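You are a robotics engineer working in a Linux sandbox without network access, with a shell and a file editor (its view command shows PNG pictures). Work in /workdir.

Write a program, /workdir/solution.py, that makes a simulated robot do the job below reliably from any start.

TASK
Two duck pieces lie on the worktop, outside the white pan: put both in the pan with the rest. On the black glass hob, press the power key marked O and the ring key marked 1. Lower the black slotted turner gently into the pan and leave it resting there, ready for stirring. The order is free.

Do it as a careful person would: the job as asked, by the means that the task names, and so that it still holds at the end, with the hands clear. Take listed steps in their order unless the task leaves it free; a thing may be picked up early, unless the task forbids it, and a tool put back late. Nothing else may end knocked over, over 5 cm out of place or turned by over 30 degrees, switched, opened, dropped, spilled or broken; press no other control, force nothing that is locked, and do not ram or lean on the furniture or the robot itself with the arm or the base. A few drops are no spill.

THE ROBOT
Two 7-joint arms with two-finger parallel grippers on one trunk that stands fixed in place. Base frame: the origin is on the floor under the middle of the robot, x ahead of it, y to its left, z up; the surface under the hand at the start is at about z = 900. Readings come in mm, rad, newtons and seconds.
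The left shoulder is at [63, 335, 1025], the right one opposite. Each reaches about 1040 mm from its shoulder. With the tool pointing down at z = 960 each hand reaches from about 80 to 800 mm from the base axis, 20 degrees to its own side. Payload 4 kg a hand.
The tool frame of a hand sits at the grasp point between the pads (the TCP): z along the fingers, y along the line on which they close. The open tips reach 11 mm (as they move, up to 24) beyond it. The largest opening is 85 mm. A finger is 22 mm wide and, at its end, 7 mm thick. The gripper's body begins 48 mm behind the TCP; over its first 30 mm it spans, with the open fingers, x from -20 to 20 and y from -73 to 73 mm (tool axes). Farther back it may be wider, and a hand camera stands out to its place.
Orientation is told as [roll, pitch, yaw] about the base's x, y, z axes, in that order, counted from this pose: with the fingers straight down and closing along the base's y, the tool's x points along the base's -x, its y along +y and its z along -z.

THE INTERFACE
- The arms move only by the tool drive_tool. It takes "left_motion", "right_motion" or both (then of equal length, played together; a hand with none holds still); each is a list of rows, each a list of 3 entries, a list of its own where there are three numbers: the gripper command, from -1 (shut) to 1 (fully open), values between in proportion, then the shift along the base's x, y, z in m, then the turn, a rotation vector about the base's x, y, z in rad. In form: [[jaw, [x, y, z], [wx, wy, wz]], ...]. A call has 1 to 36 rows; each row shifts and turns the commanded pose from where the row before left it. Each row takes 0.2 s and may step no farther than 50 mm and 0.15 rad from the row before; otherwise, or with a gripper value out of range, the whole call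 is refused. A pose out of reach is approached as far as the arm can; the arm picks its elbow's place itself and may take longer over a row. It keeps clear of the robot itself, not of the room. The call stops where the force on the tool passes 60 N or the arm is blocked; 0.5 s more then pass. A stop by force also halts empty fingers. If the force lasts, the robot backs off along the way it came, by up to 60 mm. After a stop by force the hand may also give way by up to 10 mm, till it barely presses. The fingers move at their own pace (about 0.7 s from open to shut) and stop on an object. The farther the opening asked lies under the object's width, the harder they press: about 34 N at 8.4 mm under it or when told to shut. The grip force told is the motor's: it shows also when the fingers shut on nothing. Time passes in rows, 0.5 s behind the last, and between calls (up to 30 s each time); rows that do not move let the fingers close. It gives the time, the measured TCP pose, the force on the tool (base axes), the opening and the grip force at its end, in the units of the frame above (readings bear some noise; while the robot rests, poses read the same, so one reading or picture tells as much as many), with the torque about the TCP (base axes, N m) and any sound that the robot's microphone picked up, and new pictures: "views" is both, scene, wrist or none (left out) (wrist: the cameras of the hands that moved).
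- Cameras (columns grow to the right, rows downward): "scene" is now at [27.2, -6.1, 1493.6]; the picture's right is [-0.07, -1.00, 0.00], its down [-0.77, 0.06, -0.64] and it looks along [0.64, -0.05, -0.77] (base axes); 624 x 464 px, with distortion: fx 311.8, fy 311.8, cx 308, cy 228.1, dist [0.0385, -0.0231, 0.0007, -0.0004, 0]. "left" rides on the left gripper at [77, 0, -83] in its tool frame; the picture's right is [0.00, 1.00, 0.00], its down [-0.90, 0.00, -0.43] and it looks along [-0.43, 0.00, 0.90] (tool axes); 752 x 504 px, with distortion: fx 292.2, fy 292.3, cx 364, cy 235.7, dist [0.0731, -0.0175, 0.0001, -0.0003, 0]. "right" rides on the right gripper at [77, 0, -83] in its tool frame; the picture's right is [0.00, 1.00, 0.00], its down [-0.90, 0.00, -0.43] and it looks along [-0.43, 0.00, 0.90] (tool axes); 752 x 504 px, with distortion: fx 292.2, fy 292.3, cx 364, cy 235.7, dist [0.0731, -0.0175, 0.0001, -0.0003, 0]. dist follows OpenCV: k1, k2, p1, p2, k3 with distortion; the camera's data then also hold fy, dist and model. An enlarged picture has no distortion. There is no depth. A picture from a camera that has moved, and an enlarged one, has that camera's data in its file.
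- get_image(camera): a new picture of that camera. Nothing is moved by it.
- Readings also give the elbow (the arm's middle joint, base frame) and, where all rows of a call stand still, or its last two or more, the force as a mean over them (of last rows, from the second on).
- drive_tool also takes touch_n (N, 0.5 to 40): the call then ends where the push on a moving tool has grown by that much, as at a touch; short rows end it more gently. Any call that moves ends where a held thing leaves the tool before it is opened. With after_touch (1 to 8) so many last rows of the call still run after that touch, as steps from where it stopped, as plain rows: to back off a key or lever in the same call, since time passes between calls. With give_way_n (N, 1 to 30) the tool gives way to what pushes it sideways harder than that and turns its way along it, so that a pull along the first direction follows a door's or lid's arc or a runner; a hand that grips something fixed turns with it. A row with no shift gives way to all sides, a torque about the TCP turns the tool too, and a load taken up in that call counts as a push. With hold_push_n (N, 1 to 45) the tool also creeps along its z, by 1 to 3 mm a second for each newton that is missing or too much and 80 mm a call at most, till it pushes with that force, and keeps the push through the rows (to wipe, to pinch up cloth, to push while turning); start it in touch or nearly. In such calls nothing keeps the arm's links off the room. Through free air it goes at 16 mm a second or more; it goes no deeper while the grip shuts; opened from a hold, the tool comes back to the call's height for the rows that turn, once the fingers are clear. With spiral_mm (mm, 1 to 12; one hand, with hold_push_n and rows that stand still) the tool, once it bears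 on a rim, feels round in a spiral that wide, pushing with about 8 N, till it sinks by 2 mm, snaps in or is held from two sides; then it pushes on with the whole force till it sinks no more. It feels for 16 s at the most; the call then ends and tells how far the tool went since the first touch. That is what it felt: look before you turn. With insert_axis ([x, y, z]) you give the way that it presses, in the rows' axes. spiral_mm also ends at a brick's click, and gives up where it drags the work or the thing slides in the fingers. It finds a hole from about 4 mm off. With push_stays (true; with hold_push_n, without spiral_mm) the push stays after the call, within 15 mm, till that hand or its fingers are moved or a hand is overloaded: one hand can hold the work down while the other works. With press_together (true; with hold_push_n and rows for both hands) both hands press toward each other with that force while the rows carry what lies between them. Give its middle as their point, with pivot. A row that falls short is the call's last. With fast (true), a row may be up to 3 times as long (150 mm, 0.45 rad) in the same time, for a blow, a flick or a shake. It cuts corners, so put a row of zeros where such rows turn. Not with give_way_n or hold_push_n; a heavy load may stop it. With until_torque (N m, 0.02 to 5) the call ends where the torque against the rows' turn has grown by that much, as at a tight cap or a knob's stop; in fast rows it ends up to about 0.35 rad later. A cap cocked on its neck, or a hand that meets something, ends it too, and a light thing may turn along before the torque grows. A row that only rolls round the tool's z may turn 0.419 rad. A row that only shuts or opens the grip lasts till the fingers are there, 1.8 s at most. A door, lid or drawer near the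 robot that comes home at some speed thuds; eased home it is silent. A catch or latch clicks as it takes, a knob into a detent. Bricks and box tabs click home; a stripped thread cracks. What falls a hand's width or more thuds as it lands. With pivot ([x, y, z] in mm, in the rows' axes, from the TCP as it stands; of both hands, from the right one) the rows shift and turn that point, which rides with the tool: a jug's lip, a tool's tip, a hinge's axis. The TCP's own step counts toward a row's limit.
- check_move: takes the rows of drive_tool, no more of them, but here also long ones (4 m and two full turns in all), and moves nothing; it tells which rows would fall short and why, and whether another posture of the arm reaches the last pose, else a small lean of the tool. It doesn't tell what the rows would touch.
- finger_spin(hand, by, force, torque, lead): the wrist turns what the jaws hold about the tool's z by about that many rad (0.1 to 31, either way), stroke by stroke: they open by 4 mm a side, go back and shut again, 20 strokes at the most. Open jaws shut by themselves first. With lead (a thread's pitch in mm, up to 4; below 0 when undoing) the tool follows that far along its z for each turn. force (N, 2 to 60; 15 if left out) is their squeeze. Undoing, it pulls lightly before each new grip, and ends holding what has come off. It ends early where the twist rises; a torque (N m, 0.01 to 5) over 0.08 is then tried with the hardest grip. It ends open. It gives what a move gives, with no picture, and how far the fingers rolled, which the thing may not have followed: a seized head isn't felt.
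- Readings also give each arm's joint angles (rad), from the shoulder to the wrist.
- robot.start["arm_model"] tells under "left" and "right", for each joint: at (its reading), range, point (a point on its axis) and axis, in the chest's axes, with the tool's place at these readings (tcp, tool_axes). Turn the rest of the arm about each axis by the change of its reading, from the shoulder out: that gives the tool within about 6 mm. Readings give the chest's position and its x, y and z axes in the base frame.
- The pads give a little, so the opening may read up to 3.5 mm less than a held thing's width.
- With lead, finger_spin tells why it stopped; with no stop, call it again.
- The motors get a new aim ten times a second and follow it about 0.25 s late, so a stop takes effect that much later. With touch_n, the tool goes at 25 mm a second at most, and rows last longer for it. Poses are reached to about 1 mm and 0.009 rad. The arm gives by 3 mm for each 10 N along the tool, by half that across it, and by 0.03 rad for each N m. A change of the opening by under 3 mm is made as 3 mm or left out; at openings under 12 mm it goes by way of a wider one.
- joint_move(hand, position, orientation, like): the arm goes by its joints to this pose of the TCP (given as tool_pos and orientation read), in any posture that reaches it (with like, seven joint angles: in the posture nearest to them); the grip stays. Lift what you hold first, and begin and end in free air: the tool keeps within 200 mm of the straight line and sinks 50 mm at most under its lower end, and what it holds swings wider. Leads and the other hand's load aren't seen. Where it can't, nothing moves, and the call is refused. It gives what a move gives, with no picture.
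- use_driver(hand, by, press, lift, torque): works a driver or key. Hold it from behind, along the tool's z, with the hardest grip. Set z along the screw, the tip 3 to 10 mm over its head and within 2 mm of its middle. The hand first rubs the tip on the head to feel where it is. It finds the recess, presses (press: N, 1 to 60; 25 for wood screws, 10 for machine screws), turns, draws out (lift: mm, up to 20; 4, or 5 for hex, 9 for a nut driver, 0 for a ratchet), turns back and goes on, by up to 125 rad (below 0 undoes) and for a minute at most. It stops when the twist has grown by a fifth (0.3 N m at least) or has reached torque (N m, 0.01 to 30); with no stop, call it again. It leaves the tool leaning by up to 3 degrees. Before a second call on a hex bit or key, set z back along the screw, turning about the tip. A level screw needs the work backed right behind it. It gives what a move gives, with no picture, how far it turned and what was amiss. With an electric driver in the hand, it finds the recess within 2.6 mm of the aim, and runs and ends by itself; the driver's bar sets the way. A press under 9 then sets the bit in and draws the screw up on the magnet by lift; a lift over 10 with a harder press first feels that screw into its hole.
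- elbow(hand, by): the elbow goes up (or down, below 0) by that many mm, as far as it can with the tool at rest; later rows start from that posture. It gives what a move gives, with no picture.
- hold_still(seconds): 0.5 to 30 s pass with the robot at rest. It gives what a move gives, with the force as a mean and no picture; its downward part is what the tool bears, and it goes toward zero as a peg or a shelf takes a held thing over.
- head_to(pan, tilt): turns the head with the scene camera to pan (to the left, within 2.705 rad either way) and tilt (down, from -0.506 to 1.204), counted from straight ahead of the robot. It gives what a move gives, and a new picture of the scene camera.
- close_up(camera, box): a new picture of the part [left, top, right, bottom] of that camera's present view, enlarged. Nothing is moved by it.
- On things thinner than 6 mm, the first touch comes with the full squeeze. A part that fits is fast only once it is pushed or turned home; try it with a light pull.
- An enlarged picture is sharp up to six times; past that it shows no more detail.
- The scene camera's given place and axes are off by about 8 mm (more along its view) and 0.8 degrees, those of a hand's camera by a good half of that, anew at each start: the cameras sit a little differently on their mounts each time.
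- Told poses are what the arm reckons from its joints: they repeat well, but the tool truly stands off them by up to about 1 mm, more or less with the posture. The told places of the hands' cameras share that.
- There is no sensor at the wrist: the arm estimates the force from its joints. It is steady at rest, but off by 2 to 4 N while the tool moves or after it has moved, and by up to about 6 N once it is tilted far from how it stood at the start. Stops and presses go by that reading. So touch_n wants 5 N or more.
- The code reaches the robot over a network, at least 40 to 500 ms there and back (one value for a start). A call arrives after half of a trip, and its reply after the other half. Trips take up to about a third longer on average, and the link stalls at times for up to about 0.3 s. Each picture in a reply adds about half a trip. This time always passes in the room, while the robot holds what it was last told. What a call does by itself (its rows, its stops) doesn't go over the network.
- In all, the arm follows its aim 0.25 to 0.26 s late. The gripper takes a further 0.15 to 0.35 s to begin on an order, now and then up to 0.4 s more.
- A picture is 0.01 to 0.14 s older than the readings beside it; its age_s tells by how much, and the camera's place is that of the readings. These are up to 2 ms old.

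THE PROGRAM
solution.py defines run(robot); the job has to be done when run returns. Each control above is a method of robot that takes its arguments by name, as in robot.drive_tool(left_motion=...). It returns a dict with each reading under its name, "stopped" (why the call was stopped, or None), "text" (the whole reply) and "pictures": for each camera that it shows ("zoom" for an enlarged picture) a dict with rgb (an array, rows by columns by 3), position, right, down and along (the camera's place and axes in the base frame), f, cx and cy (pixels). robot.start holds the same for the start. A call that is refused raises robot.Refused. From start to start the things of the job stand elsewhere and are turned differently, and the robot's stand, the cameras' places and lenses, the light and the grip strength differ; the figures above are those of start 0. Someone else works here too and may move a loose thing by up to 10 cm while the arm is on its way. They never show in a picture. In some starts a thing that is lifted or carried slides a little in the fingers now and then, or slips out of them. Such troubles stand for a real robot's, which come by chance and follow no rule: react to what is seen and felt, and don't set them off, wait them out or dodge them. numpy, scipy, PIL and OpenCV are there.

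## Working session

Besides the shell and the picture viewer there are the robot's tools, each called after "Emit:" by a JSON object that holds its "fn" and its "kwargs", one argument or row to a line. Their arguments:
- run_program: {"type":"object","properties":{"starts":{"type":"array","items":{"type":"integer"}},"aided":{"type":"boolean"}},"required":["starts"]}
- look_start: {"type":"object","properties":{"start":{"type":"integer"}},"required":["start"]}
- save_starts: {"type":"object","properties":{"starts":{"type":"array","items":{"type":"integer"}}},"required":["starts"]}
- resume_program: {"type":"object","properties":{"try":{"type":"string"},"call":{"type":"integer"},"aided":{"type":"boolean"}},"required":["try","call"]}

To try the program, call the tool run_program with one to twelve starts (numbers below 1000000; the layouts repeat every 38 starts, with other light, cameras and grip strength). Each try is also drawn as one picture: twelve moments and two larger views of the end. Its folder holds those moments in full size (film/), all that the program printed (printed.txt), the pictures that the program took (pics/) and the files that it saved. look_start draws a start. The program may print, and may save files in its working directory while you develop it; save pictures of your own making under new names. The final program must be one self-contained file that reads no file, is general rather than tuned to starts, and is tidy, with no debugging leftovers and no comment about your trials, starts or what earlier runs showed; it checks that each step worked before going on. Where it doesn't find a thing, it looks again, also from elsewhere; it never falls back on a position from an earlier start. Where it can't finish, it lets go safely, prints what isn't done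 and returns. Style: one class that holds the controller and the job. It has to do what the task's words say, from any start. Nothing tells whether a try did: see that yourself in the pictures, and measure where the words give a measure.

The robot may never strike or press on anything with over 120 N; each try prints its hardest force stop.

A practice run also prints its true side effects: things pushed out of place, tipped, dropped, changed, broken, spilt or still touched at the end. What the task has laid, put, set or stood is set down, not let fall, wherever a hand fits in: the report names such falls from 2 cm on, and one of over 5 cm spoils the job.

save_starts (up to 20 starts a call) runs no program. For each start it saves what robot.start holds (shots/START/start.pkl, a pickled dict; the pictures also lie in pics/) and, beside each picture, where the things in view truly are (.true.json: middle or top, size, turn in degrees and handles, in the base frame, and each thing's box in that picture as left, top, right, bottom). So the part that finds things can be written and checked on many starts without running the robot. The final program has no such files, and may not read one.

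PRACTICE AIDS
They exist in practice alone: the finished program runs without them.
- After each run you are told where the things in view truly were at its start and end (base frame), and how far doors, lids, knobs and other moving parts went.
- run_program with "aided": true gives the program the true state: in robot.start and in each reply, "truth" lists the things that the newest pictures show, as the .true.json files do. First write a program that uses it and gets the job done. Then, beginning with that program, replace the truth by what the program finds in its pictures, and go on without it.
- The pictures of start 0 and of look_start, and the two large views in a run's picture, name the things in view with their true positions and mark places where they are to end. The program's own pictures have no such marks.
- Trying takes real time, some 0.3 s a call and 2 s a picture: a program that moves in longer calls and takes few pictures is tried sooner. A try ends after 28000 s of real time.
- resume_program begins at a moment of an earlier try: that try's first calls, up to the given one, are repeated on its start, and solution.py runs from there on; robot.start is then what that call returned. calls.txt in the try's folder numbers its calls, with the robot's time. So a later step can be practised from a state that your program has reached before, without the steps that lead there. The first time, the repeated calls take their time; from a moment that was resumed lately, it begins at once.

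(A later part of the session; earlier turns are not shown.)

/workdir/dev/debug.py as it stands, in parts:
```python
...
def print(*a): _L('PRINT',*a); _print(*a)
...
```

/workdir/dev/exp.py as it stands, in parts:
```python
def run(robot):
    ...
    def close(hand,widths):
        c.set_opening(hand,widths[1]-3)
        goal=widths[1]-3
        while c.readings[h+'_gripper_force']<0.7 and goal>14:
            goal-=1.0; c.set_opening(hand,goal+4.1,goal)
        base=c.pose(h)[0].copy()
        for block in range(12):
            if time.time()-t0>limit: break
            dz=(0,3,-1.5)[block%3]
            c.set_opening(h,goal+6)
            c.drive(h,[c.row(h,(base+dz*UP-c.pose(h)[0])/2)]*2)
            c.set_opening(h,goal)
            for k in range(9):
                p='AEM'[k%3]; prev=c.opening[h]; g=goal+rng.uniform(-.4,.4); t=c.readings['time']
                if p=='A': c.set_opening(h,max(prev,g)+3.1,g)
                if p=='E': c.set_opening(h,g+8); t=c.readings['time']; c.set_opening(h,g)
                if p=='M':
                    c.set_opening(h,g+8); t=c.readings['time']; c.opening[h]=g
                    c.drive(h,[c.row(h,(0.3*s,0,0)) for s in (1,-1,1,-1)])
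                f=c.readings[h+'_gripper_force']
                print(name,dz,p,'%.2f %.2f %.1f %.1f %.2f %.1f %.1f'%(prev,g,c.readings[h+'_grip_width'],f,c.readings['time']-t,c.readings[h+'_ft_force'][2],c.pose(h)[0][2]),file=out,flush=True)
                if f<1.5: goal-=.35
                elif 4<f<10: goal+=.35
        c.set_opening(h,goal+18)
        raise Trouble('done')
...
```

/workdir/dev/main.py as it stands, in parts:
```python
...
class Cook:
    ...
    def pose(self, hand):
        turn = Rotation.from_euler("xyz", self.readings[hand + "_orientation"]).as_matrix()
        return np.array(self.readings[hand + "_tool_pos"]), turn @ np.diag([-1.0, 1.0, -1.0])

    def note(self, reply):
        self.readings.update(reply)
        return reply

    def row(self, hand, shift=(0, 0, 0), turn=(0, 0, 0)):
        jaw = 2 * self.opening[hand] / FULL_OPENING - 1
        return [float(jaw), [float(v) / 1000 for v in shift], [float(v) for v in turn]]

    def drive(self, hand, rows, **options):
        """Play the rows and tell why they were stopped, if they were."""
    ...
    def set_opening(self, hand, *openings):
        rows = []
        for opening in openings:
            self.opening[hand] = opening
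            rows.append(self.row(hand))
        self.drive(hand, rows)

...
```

```bash
cd /workdir && cat > dev/t41.py <<'E'
import glob,sys,collections,numpy as np
run=sys.argv[1]
B=collections.defaultdict(lambda:[0,0,[]]); dts=collections.defaultdict(list)
for f in sorted(glob.glob(f'runs/{run}_start*/trials.txt')):
    for name in ('thin','wedge'):
        R=[(l.split()[2],*map(float,l.split()[3:])) for l in open(f) if l.startswith(name)]
        for i,r in enumerate(R):
            p,prev,goal,w,g,dt=r[:6]
            dts[p].append((dt,w-goal>2.8))
            nb=[x[3]+x[4]/12 for x in R[max(i-5,0):i] if .6<x[4]<6 and x[3]-x[2]<2.6]
            if len(nb)<2 or p=='M': continue
            u=np.median(nb)-goal
            b=B[np.floor(u/.2)*.2]; b[0]+=g>6.5; b[1]+=1
            if g<=6.5 and w-goal<2.8: b[2].append(g)
for u in sorted(B): print('%.1f'%u,B[u][:2],np.percentile(B[u][2],[10,50,90]).round(1) if B[u][2] else '')
for p in dts: d=np.array(dts[p]); print(p,np.percentile(d[:,0],[10,50,90]),'unfinished',d[:,1].sum())
E
python3 dev/t41.py 048; grep -h wedge runs/048_start119/trials.txt | sed -n 20,44p
```

```text
-0.4 [0, 1] [6.3 6.3 6.3]
0.0 [0, 2] [0.  0.  0.1]
0.2 [0, 6] [0.1 0.8 2.8]
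0.4 [0, 10] [1.2 2.1 3. ]
0.6 [1, 32] [0.8 1.3 2.5]
0.8 [7, 73] [0.7 1.5 2.7]
1.0 [12, 139] [1.1 2.3 3.4]
1.2 [26, 181] [1.9 2.9 3.7]
1.4 [25, 145] [2.1 3.2 4.1]
1.6 [23, 127] [1.9 3.2 4.4]
1.8 [17, 70] [2.2 4.  5.3]
2.0 [3, 18] [2.8 4.1 5.7]
2.2 [0, 12] [3.2 3.7 5. ]
2.4 [0, 3] [1.7 3.  4.8]
2.6 [0, 1] [4.8 4.8 4.8]
A [1.4 1.6 1.9] unfinished 11.0
E [1.1 1.3 2.1] unfinished 20.0
M [1.7 1.9 2.3] unfinished 52.0
wedge -1.5 E 29.12 29.65 31.6 0.2 2.20 1.6 923.3
wedge -1.5 M 29.65 29.36 30.4 3.4 1.90 0.2 923.5
wedge -1.5 A 29.36 28.90 30.4 2.9 1.10 -0.3 923.5
wedge -1.5 E 28.90 29.19 30.4 2.9 1.30 -0.3 923.5
wedge -1.5 M 29.19 29.08 30.4 3.3 2.00 -0.2 923.6
wedge -1.5 A 29.08 29.15 30.4 3.0 1.70 -0.3 923.6
wedge -1.5 E 29.15 29.04 30.4 3.4 1.30 -0.4 923.6
wedge -1.5 M 29.04 28.95 30.4 3.5 1.90 -0.3 923.6
wedge 0 A 29.05 29.34 30.4 2.8 1.60 -0.8 924.7
wedge 0 E 29.34 29.03 30.4 3.2 1.40 -0.9 924.7
wedge 0 M 29.03 29.03 30.4 3.4 2.00 -0.8 924.7
wedge 0 A 29.03 28.74 30.1 2.5 1.20 -0.9 924.8
wedge 0 E 28.74 29.10 30.4 3.6 1.40 -0.9 924.9
wedge 0 M 29.10 29.15 30.4 3.8 2.00 -0.8 924.9
wedge 0 A 29.15 29.12 30.4 3.6 1.60 -0.8 924.9
wedge 0 E 29.12 28.86 30.4 3.4 1.30 -0.8 924.9
wedge 0 M 28.86 29.07 30.4 3.1 1.90 -0.7 925.0
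wedge 3 A 29.05 29.36 28.8 27.2 1.70 -0.6 927.6
wedge 3 E 29.36 28.86 30.1 3.2 1.40 -0.7 927.6
wedge 3 M 28.86 29.14 35.3 1.8 2.20 -0.6 927.2
wedge 3 A 29.14 28.87 30.4 2.3 1.10 -0.8 927.2
wedge 3 E 28.87 29.18 30.1 2.7 1.30 -0.5 927.3
wedge 3 M 29.18 28.81 30.1 3.1 1.90 -0.6 927.3
wedge 3 A 28.81 29.05 30.1 3.8 1.80 -0.6 927.3
wedge 3 E 29.05 28.72 30.1 3.3 1.40 -0.6 927.3
```

```bash
cd /workdir && python3 - <<'E'
s=open('dev/exp.py').read()
a=s.index("        base=c.pose(h)[0].copy()"); b=s.index("        c.set_opening(h,goal+18)")
s=s[:a]+'''        ws=[c.readings[h+'_grip_width']]
        for k in range(132):
            if time.time()-t0>limit: break
            w0=float(np.median(ws[-5:])); u=rng.uniform(1.0,5.0); g=w0-u
            p='AEMS'[k%4]
            if p=='A': c.set_opening(h,w0+3.5); t=c.readings['time']; c.set_opening(h,w0+7,g)
            if p=='E': c.set_opening(h,w0+10); t=c.readings['time']; c.set_opening(h,g)
            if p=='S': c.set_opening(h,max(w0+1,g+3.1)+3.1); c.set_opening(h,max(w0+1,g+3.1)); t=c.readings['time']; c.set_opening(h,g)
            if p=='M':
                c.set_opening(h,w0+5); t=c.readings['time']; c.opening[h]=g
                c.drive(h,[c.row(h,(0.3*s,0,0)) for s in (1,-1,1,-1)*2])
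            one=c.readings[h+'_grip_width'],c.readings[h+'_gripper_force'],c.readings['time']-t
            c.note(robot.hold_still(seconds=1.0))
            w,f=c.readings[h+'_grip_width'],c.readings[h+'_gripper_force']
            print(name,p,'%.2f %.2f %.1f %.1f %.2f %.1f %.1f'%(w0,g,*one,w,f),file=out,flush=True)
            ws.append(w+f/14 if f>.6 else g)
'''+s[b:]
s=s.replace("700),(","900),(").replace("1300)","1800)")
open('dev/exp.py','w').write(s)
E
cat dev/main.py dev/exp.py > solution.py
```

```text
(no output)
```

Emit:
{"fn": "run_program", "kwargs": {
  "starts": [115,119,66,80],
  "aided": true
}}

```text
start 115: the program ran to its end; ended at 1387 s after 820 calls; force stops 0; side effects: duck broken; picture: runs/049_start115/film.png
truly, at the start (base frame, mm): duck piece middle [359.0, 72.0, 914.0], turned -92.0 degrees; shallow casserole pan middle [835.0, -158.0, 934.0], turned -90.0 degrees; duck piece middle [417.0, 100.0, 912.0], turned -91.0 degrees; hob power key middle [574.0, -40.0, 905.0], slid to -0.0 (shut 0.0, open 2.0); left zone key middle [574.0, -190.0, 905.0], slid to -0.0 (shut 0.0, open 2.0); slotted turner middle [691.0, 109.0, 916.0], turned -6.0 degrees; middle zone key middle [574.0, -245.0, 905.0], slid to -0.0 (shut 0.0, open 2.0); plus key middle [574.0, -125.0, 905.0], slid to -0.0 (shut 0.0, open 2.0); right zone key middle [574.0, -300.0, 905.0], slid to -0.0 (shut 0.0, open 2.0); minus key middle [574.0, -85.0, 905.0], slid to -0.0 (shut 0.0, open 2.0); duck piece middle [730.0, -184.0, 921.0], turned -90.0 degrees; duck piece middle [745.0, -238.0, 921.0], turned -90.0 degrees; duck piece middle [734.0, -94.0, 924.0], turned -90.0 degrees; duck piece middle [751.0, -155.0, 919.0], turned -90.0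 degrees; duck piece middle [755.0, -201.0, 923.0], turned -90.0 degrees; spoon rest middle [693.0, -375.0, 915.0], turned -89.0 degrees
truly, at the end (base frame, mm): duck piece middle [357.0, 74.0, 914.0], turned -92.0 degrees; shallow casserole pan middle [835.0, -158.0, 934.0], turned -90.0 degrees; duck piece middle [419.0, 96.0, 912.0], turned -100.0 degrees; hob power key middle [574.0, -40.0, 905.0], slid to -0.0 (shut 0.0, open 2.0); left zone key middle [574.0, -190.0, 905.0], slid to -0.0 (shut 0.0, open 2.0); slotted turner middle [691.0, 109.0, 916.0], turned -6.0 degrees; minus key middle [574.0, -85.0, 905.0], slid to -0.0 (shut 0.0, open 2.0); measuring jug middle [650.0, 665.0, 972.0], turned -102.0 degrees; plus key middle [574.0, -125.0, 905.0], slid to -0.0 (shut 0.0, open 2.0); steel mixing bowl middle [665.0, 350.0, 950.0], turned -90.0 degrees; whisk middle [700.0, 520.0, 927.0], turned 178.0 degrees; top drawer unit drawer middle [590.0, 300.0, 777.0], slid to 0.0 (shut 0.0, open 635.0); middle zone key middle [574.0, -245.0, 905.0], slid to -0.0 (shut 0.0, open 2.0); duck piece middle [771.0, -82.0, 920.0], turned -90.0 degrees; duck piece middle [795.0, -46.0, 925.0], turned -90.0 degrees; kettle switch middle [789.0, 680.0, 938.0], turned to 0.0 degrees (shut 0.0, open 14.0)
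truly, parts that move: hob power key slides from 0 (shut) to 2 (open) mm: -0 at the start, -0 to -0 on the way, -0 at the end; left zone key slides from 0 (shut) to 2 (open) mm: -0 at the start, -0 to -0 on the way, -0 at the end; middle zone key slides from 0 (shut) to 2 (open) mm: -0 at the start, -0 to -0 on the way, -0 at the end; plus key slides from 0 (shut) to 2 (open) mm: -0 at the start, -0 to -0 on the way, -0 at the end; right zone key slides from 0 (shut) to 2 (open) mm: -0 at the start, -0 to -0 on the way, -0 at the end; minus key slides from 0 (shut) to 2 (open) mm: -0 at the start, -0 to -0 on the way, -0 at the end; kettle switch turns from 0 (shut) to 14 (open) degrees: 0 at the start, 0 to 0 on the way, 0 at the end; top pan drawer unit pan drawer slides from 0 (shut) to 635 (open) mm: 0 at the start, 0 to 0 on the way, 0 at the end
thin done
wedge done

start 119: the program ran to its end; ended at 1356 s after 823 calls; force stops 0; side effects: duck broken; picture: runs/049_start119/film.png
truly, at the start (base frame, mm): duck piece middle [432.0, -17.0, 914.0], turned -6.0 degrees; shallow casserole pan middle [835.0, -158.0, 934.0], turned -90.0 degrees; duck piece middle [509.0, -271.0, 912.0], turned -95.0 degrees; hob power key middle [574.0, -40.0, 905.0], slid to -0.0 (shut 0.0, open 2.0); left zone key middle [574.0, -190.0, 905.0], slid to -0.0 (shut 0.0, open 2.0); slotted turner middle [703.0, 103.0, 916.0], turned 1.0 degrees; right zone key middle [574.0, -300.0, 905.0], slid to -0.0 (shut 0.0, open 2.0); middle zone key middle [574.0, -245.0, 905.0], slid to -0.0 (shut 0.0, open 2.0); minus key middle [574.0, -85.0, 905.0], slid to -0.0 (shut 0.0, open 2.0); plus key middle [574.0, -125.0, 905.0], slid to -0.0 (shut 0.0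, open 2.0); spoon rest middle [693.0, -375.0, 915.0], turned -89.0 degrees
truly, at the end (base frame, mm): duck piece middle [428.0, -19.0, 914.0], turned -10.0 degrees; shallow casserole pan middle [835.0, -158.0, 934.0], turned -90.0 degrees; duck piece middle [512.0, -271.0, 912.0], turned -94.0 degrees; hob power key middle [574.0, -40.0, 905.0], slid to -0.0 (shut 0.0, open 2.0); left zone key middle [574.0, -190.0, 905.0], slid to -0.0 (shut 0.0, open 2.0); slotted turner middle [703.0, 103.0, 916.0], turned 1.0 degrees; middle zone key middle [574.0, -245.0, 905.0], slid to -0.0 (shut 0.0, open 2.0); right zone key middle [574.0, -300.0, 905.0], slid to -0.0 (shut 0.0, open 2.0); plus key middle [574.0, -125.0, 905.0], slid to -0.0 (shut 0.0, open 2.0); minus key middle [574.0, -85.0, 905.0], slid to -0.0 (shut 0.0, open 2.0); spoon rest middle [693.0, -375.0, 915.0], turned -89.0 degrees; duck piece middle [745.0, -238.0, 921.0], turned -90.0 degrees; duck piece middle [755.0, -201.0, 923.0], turned -90.0 degrees; duck piece middle [769.0, -255.0, 924.0], turned -90.0 degrees; duck piece middle [751.0, -155.0, 919.0], turned -90.0 degrees; duck piece middle [770.0, -217.0, 920.0], turned -90.0 degrees
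truly, parts that move: hob power key slides from 0 (shut) to 2 (open) mm: -0 at the start, -0 to -0 on the way, -0 at the end; left zone key slides from 0 (shut) to 2 (open) mm: -0 at the start, -0 to -0 on the way, -0 at the end; right zone key slides from 0 (shut) to 2 (open) mm: -0 at the start, -0 to -0 on the way, -0 at the end; middle zone key slides from 0 (shut) to 2 (open) mm: -0 at the start, -0 to -0 on the way, -0 at the end; minus key slides from 0 (shut) to 2 (open) mm: -0 at the start, -0 to -0 on the way, -0 at the end; plus key slides from 0 (shut) to 2 (open) mm: -0 at the start, -0 to -0 on the way, -0 at the end; kettle switch turns from 0 (shut) to 14 (open) degrees: 0 at the start, 0 to 0 on the way, 0 at the end; top pan drawer unit pan drawer slides from 0 (shut) to 635 (open) mm: 0 at the start, 0 to 0 on the way, 0 at the end
thin done
wedge done

start 66: the program ran to its end; ended at 1346 s after 893 calls; force stops 0; side effects: duck broken; duck broken; picture: runs/049_start66/film.png
truly, at the start (base frame, mm): duck piece middle [367.0, 22.0, 914.0], turned -44.0 degrees; shallow casserole pan middle [785.0, -208.0, 934.0], turned -90.0 degrees; duck piece middle [268.0, -183.0, 912.0], turned -69.0 degrees; hob power key middle [524.0, -90.0, 905.0], slid to -0.0 (shut 0.0, open 2.0); left zone key middle [524.0, -240.0, 905.0], slid to -0.0 (shut 0.0, open 2.0); slotted turner middle [688.0, 123.0, 916.0], turned -2.0 degrees; minus key middle [524.0, -135.0, 905.0], slid to -0.0 (shut 0.0, open 2.0); plus key middle [524.0, -175.0, 905.0], slid to -0.0 (shut 0.0, open 2.0); middle zone key middle [524.0, -295.0, 905.0], slid to -0.0 (shut 0.0, open 2.0); right zone key middle [524.0, -350.0, 905.0], slid to -0.0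 (shut 0.0, open 2.0); steel mixing bowl middle [615.0, 300.0, 950.0], turned -90.0 degrees
truly, at the end (base frame, mm): duck piece middle [363.0, 22.0, 914.0], turned -45.0 degrees; shallow casserole pan middle [785.0, -208.0, 934.0], turned -90.0 degrees; duck piece middle [266.0, -182.0, 912.0], turned -85.0 degrees; hob power key middle [524.0, -90.0, 905.0], slid to -0.0 (shut 0.0, open 2.0); left zone key middle [524.0, -240.0, 905.0], slid to -0.0 (shut 0.0, open 2.0); slotted turner middle [688.0, 123.0, 916.0], turned -2.0 degrees; measuring jug middle [600.0, 615.0, 972.0], turned -102.0 degrees; plus key middle [524.0, -175.0, 905.0], slid to -0.0 (shut 0.0, open 2.0); minus key middle [524.0, -135.0, 905.0], slid to -0.0 (shut 0.0, open 2.0); middle zone key middle [524.0, -295.0, 905.0], slid to -0.0 (shut 0.0, open 2.0); right zone key middle [524.0, -350.0, 905.0], slid to -0.0 (shut 0.0, open 2.0); whisk middle [650.0, 470.0, 927.0], turned 178.0 degrees; kettle switch middle [739.0, 630.0, 938.0], turned to 0.0 degrees (shut 0.0, open 14.0); steel mixing bowl middle [615.0, 300.0, 950.0], turned -90.0 degrees; kettle lid middle [842.0, 589.0, 1115.0], turned to -0.0 degrees (shut 0.0, open 82.0); kettle middle [820.0, 571.0, 1014.0], turned -140.0 degrees
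truly, parts that move: hob power key slides from 0 (shut) to 2 (open) mm: -0 at the start, -0 to -0 on the way, -0 at the end; left zone key slides from 0 (shut) to 2 (open) mm: -0 at the start, -0 to -0 on the way, -0 at the end; minus key slides from 0 (shut) to 2 (open) mm: -0 at the start, -0 to -0 on the way, -0 at the end; plus key slides from 0 (shut) to 2 (open) mm: -0 at the start, -0 to -0 on the way, -0 at the end; middle zone key slides from 0 (shut) to 2 (open) mm: -0 at the start, -0 to -0 on the way, -0 at the end; right zone key slides from 0 (shut) to 2 (open) mm: -0 at the start, -0 to -0 on the way, -0 at the end; kettle switch turns from 0 (shut) to 14 (open) degrees: 0 at the start, 0 to 0 on the way, 0 at the end; kettle lid turns from 0 (shut) to 82 (open) degrees: -0 at the start, -0 to -0 on the way, -0 at the end
thin done
wedge done

start 80: the program ran to its end; ended at 1370 s after 866 calls; force stops 0; side effects: none; picture: runs/049_start80/film.png
truly, at the start (base frame, mm): duck piece middle [274.0, 45.0, 914.0], turned -11.0 degrees; shallow casserole pan middle [785.0, -158.0, 934.0], turned -90.0 degrees; duck piece middle [373.0, -157.0, 912.0], turned 119.0 degrees; hob power key middle [524.0, -40.0, 905.0], slid to -0.0 (shut 0.0, open 2.0); left zone key middle [524.0, -190.0, 905.0], slid to -0.0 (shut 0.0, open 2.0); slotted turner middle [660.0, 140.0, 916.0], turned -178.0 degrees; minus key middle [524.0, -85.0, 905.0], slid to -0.0 (shut 0.0, open 2.0); plus key middle [524.0, -125.0, 905.0], slid to -0.0 (shut 0.0, open 2.0); middle zone key middle [524.0, -245.0, 905.0], slid to -0.0 (shut 0.0, open 2.0); right zone key middle [524.0, -300.0, 905.0], slid to -0.0 (shut 0.0, open 2.0); duck piece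 middle [684.0, -94.0, 924.0], turned -90.0 degrees; duck piece middle [714.0, -55.0, 924.0], turned -90.0 degrees; steel mixing bowl middle [615.0, 350.0, 950.0], turned -90.0 degrees; duck piece middle [706.0, -91.0, 920.0], turned -90.0 degrees; duck piece middle [721.0, -82.0, 920.0], turned -90.0 degrees
truly, at the end (base frame, mm): duck piece middle [270.0, 46.0, 914.0], turned -14.0 degrees; shallow casserole pan middle [785.0, -158.0, 934.0], turned -90.0 degrees; duck piece middle [372.0, -153.0, 912.0], turned 117.0 degrees; hob power key middle [524.0, -40.0, 905.0], slid to -0.0 (shut 0.0, open 2.0); left zone key middle [524.0, -190.0, 905.0], slid to -0.0 (shut 0.0, open 2.0); slotted turner middle [660.0, 140.0, 916.0], turned -178.0 degrees; plus key middle [524.0, -125.0, 905.0], slid to -0.0 (shut 0.0, open 2.0); minus key middle [524.0, -85.0, 905.0], slid to -0.0 (shut 0.0, open 2.0); middle zone key middle [524.0, -245.0, 905.0], slid to -0.0 (shut 0.0, open 2.0); right zone key middle [524.0, -300.0, 905.0], slid to -0.0 (shut 0.0, open 2.0); measuring jug middle [600.0, 665.0, 972.0], turned -102.0 degrees; whisk middle [650.0, 520.0, 927.0], turned 178.0 degrees; duck piece middle [684.0, -94.0, 924.0], turned -90.0 degrees; steel mixing bowl middle [615.0, 350.0, 950.0], turned -90.0 degrees; duck piece middle [701.0, -155.0, 919.0], turned -90.0 degrees; duck piece middle [705.0, -201.0, 923.0], turned -90.0 degrees
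truly, parts that move: hob power key slides from 0 (shut) to 2 (open) mm: -0 at the start, -0 to -0 on the way, -0 at the end; left zone key slides from 0 (shut) to 2 (open) mm: -0 at the start, -0 to -0 on the way, -0 at the end; minus key slides from 0 (shut) to 2 (open) mm: -0 at the start, -0 to -0 on the way, -0 at the end; plus key slides from 0 (shut) to 2 (open) mm: -0 at the start, -0 to -0 on the way, -0 at the end; middle zone key slides from 0 (shut) to 2 (open) mm: -0 at the start, -0 to -0 on the way, -0 at the end; right zone key slides from 0 (shut) to 2 (open) mm: -0 at the start, -0 to -0 on the way, -0 at the end; kettle switch turns from 0 (shut) to 14 (open) degrees: 0 at the start, 0 to 0 on the way, 0 at the end; kettle lid turns from 0 (shut) to 82 (open) degrees: -0 at the start, -0 to -0 on the way, -0 at the end
thin done
wedge done
```

```bash
cd /workdir && cp dev/main.py solution.py; cat > dev/t42.py <<'E'
import glob,sys,collections,numpy as np
run=sys.argv[1]
R=[]
for f in sorted(glob.glob(f'runs/{run}_start*/trials.txt')):
    for l in open(f):
        a=l.split(); R.append((f.split('start')[1].split('/')[0],a[0],a[1],*map(float,a[2:])))
print(len(R))
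def spike(r): return max(r[6],r[9])>4.5*max(r[8]-r[4],0)+4
for lo in np.arange(1,5,.5):
    row=[]
    for p in 'AEMS':
        S=[r for r in R if r[2]==p and lo<=r[3]-r[4]<lo+.5]
        row.append('%s %d/%d'%(p,sum(map(spike,S)),len(S)))
    S=[r for r in R if lo<=r[3]-r[4]<lo+.5]
    print(lo,*row,'g',np.percentile([r[9] for r in S],[10,50,90,100]).round(1),'late',sum(abs(r[9]-r[6])>2 for r in S))
print([ (r[2],round(r[3]-r[4],1),round(r[5]-r[4],1),r[6],r[7],round(r[8]-r[4],1),r[9]) for r in R if abs(r[9]-r[6])>2][:40])
E
python3 dev/t42.py 049
```

```text
1007
1.0 A 4/25 E 1/36 M 0/37 S 11/45 g [ 1.3  2.9  3.8 26.6] late 24
1.5 A 3/29 E 5/30 M 0/42 S 8/25 g [ 3.   4.2  5.9 34.6] late 26
2.0 A 2/28 E 1/24 M 1/24 S 0/25 g [ 4.4  5.7  7.5 42.4] late 5
2.5 A 0/38 E 0/42 M 0/28 S 0/37 g [ 5.5  7.3  9.4 12.4] late 1
3.0 A 0/29 E 1/32 M 0/36 S 0/43 g [ 7.5  9.4 11.6 13.9] late 1
3.5 A 0/28 E 0/38 M 0/29 S 0/26 g [ 8.8 11.4 13.6 16.9] late 2
4.0 A 0/40 E 0/21 M 0/25 S 0/28 g [11.1 13.4 16.1 19.3] late 0
4.5 A 0/33 E 0/28 M 0/31 S 0/21 g [11.7 15.2 18.8 20.4] late 3
[('A', 1.2, -0.3, 31.7, 1.6, 0.1, 0.6), ('M', 1.7, 9.8, 0.1, 2.4, 0.5, 2.8), ('S', 1.4, 0.3, 31.0, 1.4, 1.1, 3.8), ('S', 1.8, 1.1, 11.1, 1.5, 0.3, 32.8), ('S', 1.5, 0.8, 11.5, 1.4, 1.6, 3.7), ('S', 1.4, -0.0, 32.7, 1.5, 1.2, 2.7), ('E', 4.0, 2.6, 15.8, 1.8, 3.0, 11.8), ('S', 1.8, 0.9, 11.6, 1.4, 1.7, 3.9), ('A', 1.2, 3.2, 0.1, 2.3, 1.2, 2.3), ('E', 1.4, 0.7, 14.1, 1.4, 1.5, 3.8), ('S', 1.3, -0.1, 28.5, 1.4, 1.5, 3.7), ('E', 1.1, 9.9, 0.6, 2.0, 1.1, 3.3), ('M', 1.1, 2.5, 0.2, 2.1, 0.9, 3.4), ('A', 1.3, 9.9, 0.0, 2.3, 0.6, 2.9), ('E', 2.7, 2.1, 9.9, 1.4, 2.1, 7.8), ('M', 1.5, 0.9, 7.8, 2.2, 1.2, 3.9), ('A', 1.8, 9.8, 0.0, 2.4, 1.4, 2.2), ('S', 4.0, 3.2, 15.0, 1.2, 3.2, 11.4), ('A', 1.6, 2.2, 0.0, 2.3, 0.4, 34.6), ('S',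 1.8, 1.1, 12.8, 1.6, 1.1, 8.4), ('E', 1.6, -0.7, 27.5, 1.6, 0.6, 2.9), ('A', 1.9, 0.4, 18.0, 1.6, 1.4, 3.2), ('S', 4.8, 3.7, 18.2, 1.4, 3.7, 14.9), ('M', 1.3, 3.6, 1.3, 2.2, 1.2, 3.9), ('A', 1.1, 0.9, 13.1, 3.0, -0.4, 26.6), ('S', 1.2, -0.3, 28.3, 1.5, 1.3, 3.9), ('S', 4.8, 3.7, 17.3, 1.1, 4.0, 14.7), ('A', 1.1, 0.1, 20.4, 1.4, 0.1, 14.1), ('S', 1.8, -0.9, 35.1, 1.3, 0.3, 1.5), ('E', 3.1, 1.0, 15.8, 1.2, 0.2, 0.9), ('A', 1.9, 9.2, 1.4, 2.4, 0.8, 4.1), ('M', 1.6, 9.2, 0.1, 2.2, 1.2, 5.4), ('E', 2.1, 1.6, 2.7, 2.0, 1.6, 5.3), ('M', 1.2, 8.0, 1.1, 2.2, 0.8, 3.4), ('E', 1.9, 1.4, 16.3, 1.1, 1.4, 5.9), ('S', 1.8, 0.2, 42.6, 1.3, 1.0, 4.6), ('A', 4.5, 3.6, 20.2, 1.4, 3.6, 17.6), ('E', 2.2, 1.1, 16.5, 1.0, 1.5, 5.0), ('E', 1.8, 0.9, 15.4, 1.2, 1.3, 5.0), ('S', 1.8, 0.9, 14.2, 1.3, 1.3, 5.8)]
```

```bash
cd /workdir; wc -l dev/main.py; sed -n 1,330p dev/main.py
```

```text
991 dev/main.py
"""Put two duck pieces in the pan, rest the turner in it and switch on ring 1 of the hob.

Lengths are in mm, angles in rad, places in the robot's base frame. A pose is a pair of a place
and a rotation matrix. The head camera finds things; a hand camera finds them again from close by
just before the hand acts.
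"""
from itertools import product

import cv2
import numpy as np
from scipy import ndimage
from scipy.spatial import Delaunay
from scipy.spatial.transform import Rotation

DEG = np.pi / 180
UP = np.array([0.0, 0.0, 1.0])

# The robot.
SIDE = {"left": 1, "right": -1}
FULL_OPENING = 85.0
JAW_STEP = 3.1                          # the least change of the opening that the gripper makes
FINE_STEP = 0.7                         # of the opening, once the fingers touch something soft
LIGHT_GRIP = 4.0                        # N
FIRM_GRIP = 6.5                         # N; more would dent meat or squeeze a tapering piece out
WRIST_TO_TCP = 310.0
WRIST_RANGE = (275.0, 714.0)            # usable distances from the shoulder to the wrist
TIP_REACH = 23.5                        # of the nearly shut fingertips beyond the TCP
CAMERA_AHEAD = np.diag([1.0, -1.0, -1.0])   # fingers down, hand camera on the side of +x

EASY_POSTURE = [0.0, 0.4, 0.6, 1.1, -0.2, 1.7, 0.6]       # joint angles far from every limit
HEAD_VIEWS = ((0.0, 0.85), (0.3, 0.75), (-0.3, 0.95))     # pan, tilt
AHEAD = np.array([620.0, 0.0, 913.0])   # the middle of what the arms reach on the worktop

# Heights in the kitchen.
WORKTOP = 900.0
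GLASS = WORKTOP + 5
PAN_FLOOR = GLASS + 5
PAN_RIM = GLASS + 58
BOWL_RIM = WORKTOP + 100
HOVER = WORKTOP + 140                   # a TCP this high carries things over both rims
CLOSE_LOOKS = ((25, HOVER + 20), (-15, HOVER - 25), (0, HOVER + 110))   # TCP short of a piece, and its height

# Shapes of the things.
PAN_RADIUS = 151.0
PAN_OVER_HANDLES = 188.0
PAN_CELLS = np.moveaxis(np.mgrid[-160:161, -160:161], 0, -1)    # a grid round the pan's middle
BOWL_RADIUS = 105.0
DUCK_HEIGHT = 27.0
DUCK_MARGIN = 30.0                      # the fingers come down this much wider than the piece
KEY_RADIUS = 9.3
KEYS = {"O": 130.0, "-": 85.0, "+": 45.0, "1": -20.0, "2": -75.0, "3": -130.0}   # along the row
KEY_TILT = 30 * DEG                     # leaning back this much, the hand passes under no handle
DIGIT_BESIDE_KEY = -21.0
TURNER_ALONG = np.array([-168, -150, -100, -70, -45, -10, 25, 45, 56, 75, 100, 130, 160])
TURNER_HALF_WIDTH = np.array([6, 10, 10.5, 9.5, 8, 6.5, 7, 11, 14.5, 19, 23, 28, 29])
TURNER_UNDERSIDE = np.array([2, 0, 2, 5, 9, 12, 7, 3, 1, 0, 7, 17, 27])
TURNER_ON_RIM = np.array([-98.0, 0.0, 2.0])     # the point of the handle that is laid on the rim
TURNER_OPENING = 48.0
GRIP_SLACK = (-38.0, 15.0)              # uneven, since a view that cuts off the blade reads short
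BLADE_FIRST = 4 * DEG                   # held this much steeper than it will lie, the blade lands first


class Trouble(Exception):
    """A step didn't go as planned; the job looks again and retries."""


class Cook:
    """The controller and the job."""

    def __init__(self, robot):
        self.robot = robot
        self.readings = dict(robot.start)
        self.opening = dict.fromkeys(SIDE, FULL_OPENING)
        self.taken_at = dict.fromkeys(SIDE)     # while a hand holds something: the pose where it took it
        chest = np.array(robot.start["chest position"])
        self.shoulder = {hand: chest + robot.start["arm_model"][hand]["point"][1] for hand in SIDE}
        self.white = {name: self.white_of(shot) for name, shot in robot.start["pictures"].items()}
        self.whole = {}                 # each camera's latest whole picture
        self.main = self.helper = None  # the hand on the side of the pan, and the other one
        self.pan = self.bowl = self.panel = None
        self.failed_grips = []          # the lines along which the present duck piece didn't hold
        self.meat = self.loose = None   # maps over PAN_CELLS: the meat, and nearness to grains and oil

    # ------------------------------------------------------------------ geometry

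    @staticmethod
    def unit(heading):
        return np.array([np.cos(heading), np.sin(heading), 0.0])

    @staticmethod
    def wrap(angle, near=0.0):
        return near + (angle - near + np.pi) % (2 * np.pi) - np.pi

    @staticmethod
    def attitude(heading, tilt=0.0, roll=0.0):
        """Fingers down, tipped by tilt toward heading; the hand camera is on that side."""
        return Rotation.from_euler("ZXY", [heading, roll, -tilt]).as_matrix() @ CAMERA_AHEAD

    @staticmethod
    def frame(place, heading, pitch=0.0):
        """A thing's own frame: x toward heading, dipping by pitch."""
        return place, Rotation.from_euler("ZY", [heading, pitch]).as_matrix()

    @staticmethod
    def relative(pose, frame):
        return frame[1].T @ (pose[0] - frame[0]), frame[1].T @ pose[1]

    @staticmethod
    def absolute(pose, frame):
        return frame[0] + frame[1] @ pose[0], frame[1] @ pose[1]

    def angles(self, rotation, near):
        heading, roll, pitch = Rotation.from_matrix(rotation @ CAMERA_AHEAD).as_euler("ZXY")
        return np.array([self.wrap(heading, near), -pitch, roll])

    def bearing(self, hand, place):
        x, y = place[:2] - self.shoulder[hand][:2]
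        return np.arctan2(y, x)

    def reaches(self, hand, place, rotation):
        """Whether the elbow and the wrist joints have room to spare in this pose."""
        wrist = place - WRIST_TO_TCP * rotation[:, 2]
        distance = np.linalg.norm(wrist - self.shoulder[hand])
        bearing = self.bearing(hand, wrist)
        twist = self.angles(rotation, bearing)[0] - bearing
        return WRIST_RANGE[0] < distance < WRIST_RANGE[1] and abs(twist) < 140 * DEG and wrist[0] > 170

    def within_reach(self, hand, place, least_tilt=0):
        """The most upright pose at a place, or as near to it as the hand gets."""
        heading = self.bearing(hand, place)
        for short, tilt in product(range(0, 400, 20), range(least_tilt, 46, 5)):
            pose = place - short * self.unit(heading), self.attitude(heading, tilt * DEG)
            if self.reaches(hand, *pose):
                return pose
        return place, self.attitude(heading)

    def gap(self, points):
        """How far points stay from the keys, from the pan and the mixing bowl, and from under their rims."""
        shapes = [(self.pan, PAN_OVER_HANDLES, PAN_RIM), (self.bowl, BOWL_RADIUS, BOWL_RIM)]
        shapes += [(self.on_panel(key), 2 * KEY_RADIUS, GLASS + 20) for key in KEYS.values()]
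        gap = np.inf
        for centre, radius, top in shapes:
            if centre is not None:
                beside = np.linalg.norm(points[:, :2] - centre[:2], axis=1) - radius
                gap = min(gap, np.maximum(beside, points[:, 2] - top).min())
        return gap

    def clearance(self, place, rotation, opening):
        """The gap that the gripper and its camera leave."""
        half = opening / 2
        sections = [(11, half + 7, 20), (13, half + 16, -10), (14, half + 32, -28),
                    (16, half / 2 + 50, -52), (18, half / 4 + 63, -73), (37, 37, -110)]
        hull = [(a * x, b * y, z) for x, y, z in sections for a in (-1, 0, 1) for b in (-1, 1)]
        hull += list(product((55, 100), (-22, 22), (-62,)))
        return self.gap(place + np.array(hull) @ rotation.T)

    # ------------------------------------------------------------------ motion

    def pose(self, hand):
        turn = Rotation.from_euler("xyz", self.readings[hand + "_orientation"]).as_matrix()
        return np.array(self.readings[hand + "_tool_pos"]), turn @ np.diag([-1.0, 1.0, -1.0])

    def note(self, reply):
        self.readings.update(reply)
        return reply

    def row(self, hand, shift=(0, 0, 0), turn=(0, 0, 0)):
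        jaw = 2 * self.opening[hand] / FULL_OPENING - 1
        return [float(jaw), [float(v) / 1000 for v in shift], [float(v) for v in turn]]

    def drive(self, hand, rows, **options):
        """Play the rows and tell why they were stopped, if they were."""
        try:
            stopped = self.note(self.robot.drive_tool(**{hand + "_motion": rows}, **options))["stopped"]
        except self.robot.Refused as refusal:
            raise Trouble(f"a move was refused ({refusal})") from refusal
        empty = self.readings[hand + "_grip_width"] < 4 or self.readings[hand + "_gripper_force"] < 1
        if self.taken_at[hand] and (empty or "left the" in (stopped or "")):
            self.taken_at[hand] = None
            raise Trouble("it slipped out of the fingers")
        return stopped

    def move(self, hand, place, rotation=None, step=40.0):
        """Go straight to a pose, easing in and out, the wrist turning the way that it has room."""
        for _ in range(3):
            here, now = self.pose(hand)
            rotation = now if rotation is None else rotation
            joints = self.readings[hand + "_joint angles"]
            first = self.angles(now, -SIDE[hand] * (joints[0] - joints[2] + joints[6]))
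            last = self.angles(rotation, self.bearing(hand, place - WRIST_TO_TCP * rotation[:, 2]))
            length = max(np.linalg.norm(place - here) / step, np.linalg.norm(last - first) / 0.125)
            count = int(np.ceil(length)) + 2
            pace = np.minimum(np.minimum(np.arange(1, count + 1), np.arange(count, 0, -1)), 2)
            shares = np.r_[0, np.cumsum(pace)] / pace.sum()
            turns = [self.attitude(*(first + share * (last - first))) for share in shares]
            rows = [self.row(hand, (place - here) * (shares[i + 1] - shares[i]),
                             Rotation.from_matrix(turns[i + 1] @ turns[i].T).as_rotvec())
                    for i in range(count)]
            stopped = self.drive(hand, rows[:36])
            here, now = self.pose(hand)
            if np.linalg.norm(place - here) < 4 and Rotation.from_matrix(rotation @ now.T).magnitude() < 0.04:
                return
            if stopped and "force" in stopped:
                break
        raise Trouble(f"the {hand} hand didn't get where it should ({stopped})")

    def rise(self, hand, height):
        place = self.pose(hand)[0]
        if place[2] < height - 5:
            self.move(hand, np.r_[place[:2], height], step=25)

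    def lower(self, hand, height, near_enough=-np.inf):
        """Sink slowly to a height or to a touch, and tell whether it touched.

        The force is only an estimate, so a touch counts when it is felt twice at the same height,
        or once if it is near enough to the goal.
        """
        felt_at = np.inf
        for _ in range(8):
            drop = self.pose(hand)[0][2] - height
            count = int(np.ceil(drop / 1.6))
            if count < 1:
                break
            touched = self.drive(hand, [self.row(hand, -UP * drop / count)] * min(count, 36), touch_n=5.5)
            reached = self.pose(hand)[0][2]
            if touched and (felt_at - reached < 2 or reached - height < near_enough):
                return True
            if touched:
                felt_at = reached
            elif count <= 36:
                break
        return False

    def reach_down(self, hand, place, rotation):
        """Bring the open fingers down round a thing on the worktop."""
        self.move(hand, place + 35 * UP, rotation, step=18)
        if self.lower(hand, place[2] + 1) and self.pose(hand)[0][2] > place[2] + 7:
            raise Trouble("a finger met something on the way down")
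        self.lower(hand, place[2])

    def set_opening(self, hand, *openings):
        rows = []
        for opening in openings:
            self.opening[hand] = opening
            rows.append(self.row(hand))
        self.drive(hand, rows)

    def close_lightly(self, hand, widths):
        """Shut the fingers till they just press, easing off if they overdo it; small changes go by a wider opening."""
        self.set_opening(hand, widths[1])
        for _ in range(40):
            opening, force = self.opening[hand], self.readings[hand + "_gripper_force"]
            if LIGHT_GRIP <= force <= FIRM_GRIP or opening <= widths[0]:
                break
            goal = opening + FINE_STEP * (1 if force > FIRM_GRIP else -1 if force > 0.7 else -2)
            self.set_opening(hand, min(max(opening, goal) + JAW_STEP, FULL_OPENING), goal)

    def confirm_grasp(self, hand, widths):
        width = self.readings[hand + "_grip_width"]
        if not widths[0] < width < widths[1] or self.readings[hand + "_gripper_force"] < LIGHT_GRIP:
            raise Trouble(f"the fingers shut at {width:.0f} mm")
        self.taken_at[hand] = self.pose(hand)
        return width

    def release(self, hand, margin):
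        self.taken_at[hand] = None
        self.set_opening(hand, min(self.readings[hand + "_grip_width"] + margin, FULL_OPENING))

    def park(self, hand):
        """Take the open hand up and to its own side, out of the head camera's view, in an easy posture."""
        place = np.array([450.0, SIDE[hand] * 560.0, 1160.0])
        here = self.pose(hand)[0]
        if np.linalg.norm(place - here) < 20:
            return
        self.rise(hand, HOVER)
        self.opening[hand] = FULL_OPENING
        if here[2] < 1125:
            self.move(hand, *self.within_reach(hand, np.array([480.0, 0.7 * here[1] + 0.3 * place[1], 1130.0])))
        try:
            self.note(self.robot.joint_move(hand=hand, position=place.tolist(), orientation=[0, 0, np.pi],
                                            like=EASY_POSTURE))
        except self.robot.Refused:
            self.move(hand, place, self.attitude(0.0))

    def set_down(self, hand, place, rotation):
        """Carry what the hand holds to a pose on the worktop, and let go there."""
        self.rise(hand, HOVER)
        self.move(hand, np.r_[place[:2], HOVER], rotation, step=25)
        self.move(hand, place + 25 * UP, step=15)
        self.lower(hand, place[2] - 1)
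        self.release(hand, 20)

    def let_go_safely(self):
        """Put back what a hand still holds, free the fingers and withdraw both hands."""
        for hand in SIDE:
            try:
                if self.taken_at[hand]:
                    self.set_down(hand, *self.taken_at[hand])
            except Trouble as trouble:
                print("While putting back:", trouble)
            try:
                if self.taken_at[hand]:
                    self.lower(hand, WORKTOP + TIP_REACH)
                if self.readings[hand + "_gripper_force"] > 1:
                    self.release(hand, 18)
                self.park(hand)
            except Trouble as trouble:
                print("While withdrawing:", trouble)

    # ------------------------------------------------------------------ pictures

    @staticmethod
    def white_of(shot):
        """A camera's colour cast, from the bright worktop that fills much of its picture."""
        pixels = shot["rgb"].reshape(-1, 3).astype(np.float32)
        pixels = pixels[pixels.max(axis=1) < 252]
        level = pixels.min(axis=1)
        colour = np.median(pixels[level >= np.percentile(level, 65)], axis=0)
        return colour / colour.mean()

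    @staticmethod
    def project(shot, points):
        rays = points - shot["position"]
        depth = np.maximum(rays @ shot["along"], 1.0)
        x, y = rays @ shot["right"] / depth, rays @ shot["down"] / depth
        k1, k2 = shot.get("dist", (0, 0))[:2]
        square = np.minimum(x * x + y * y, 3.0)
        gain = shot["f"] * (1 + k1 * square + k2 * square ** 2)
        return gain * x + shot["cx"], gain * y + shot["cy"]
```

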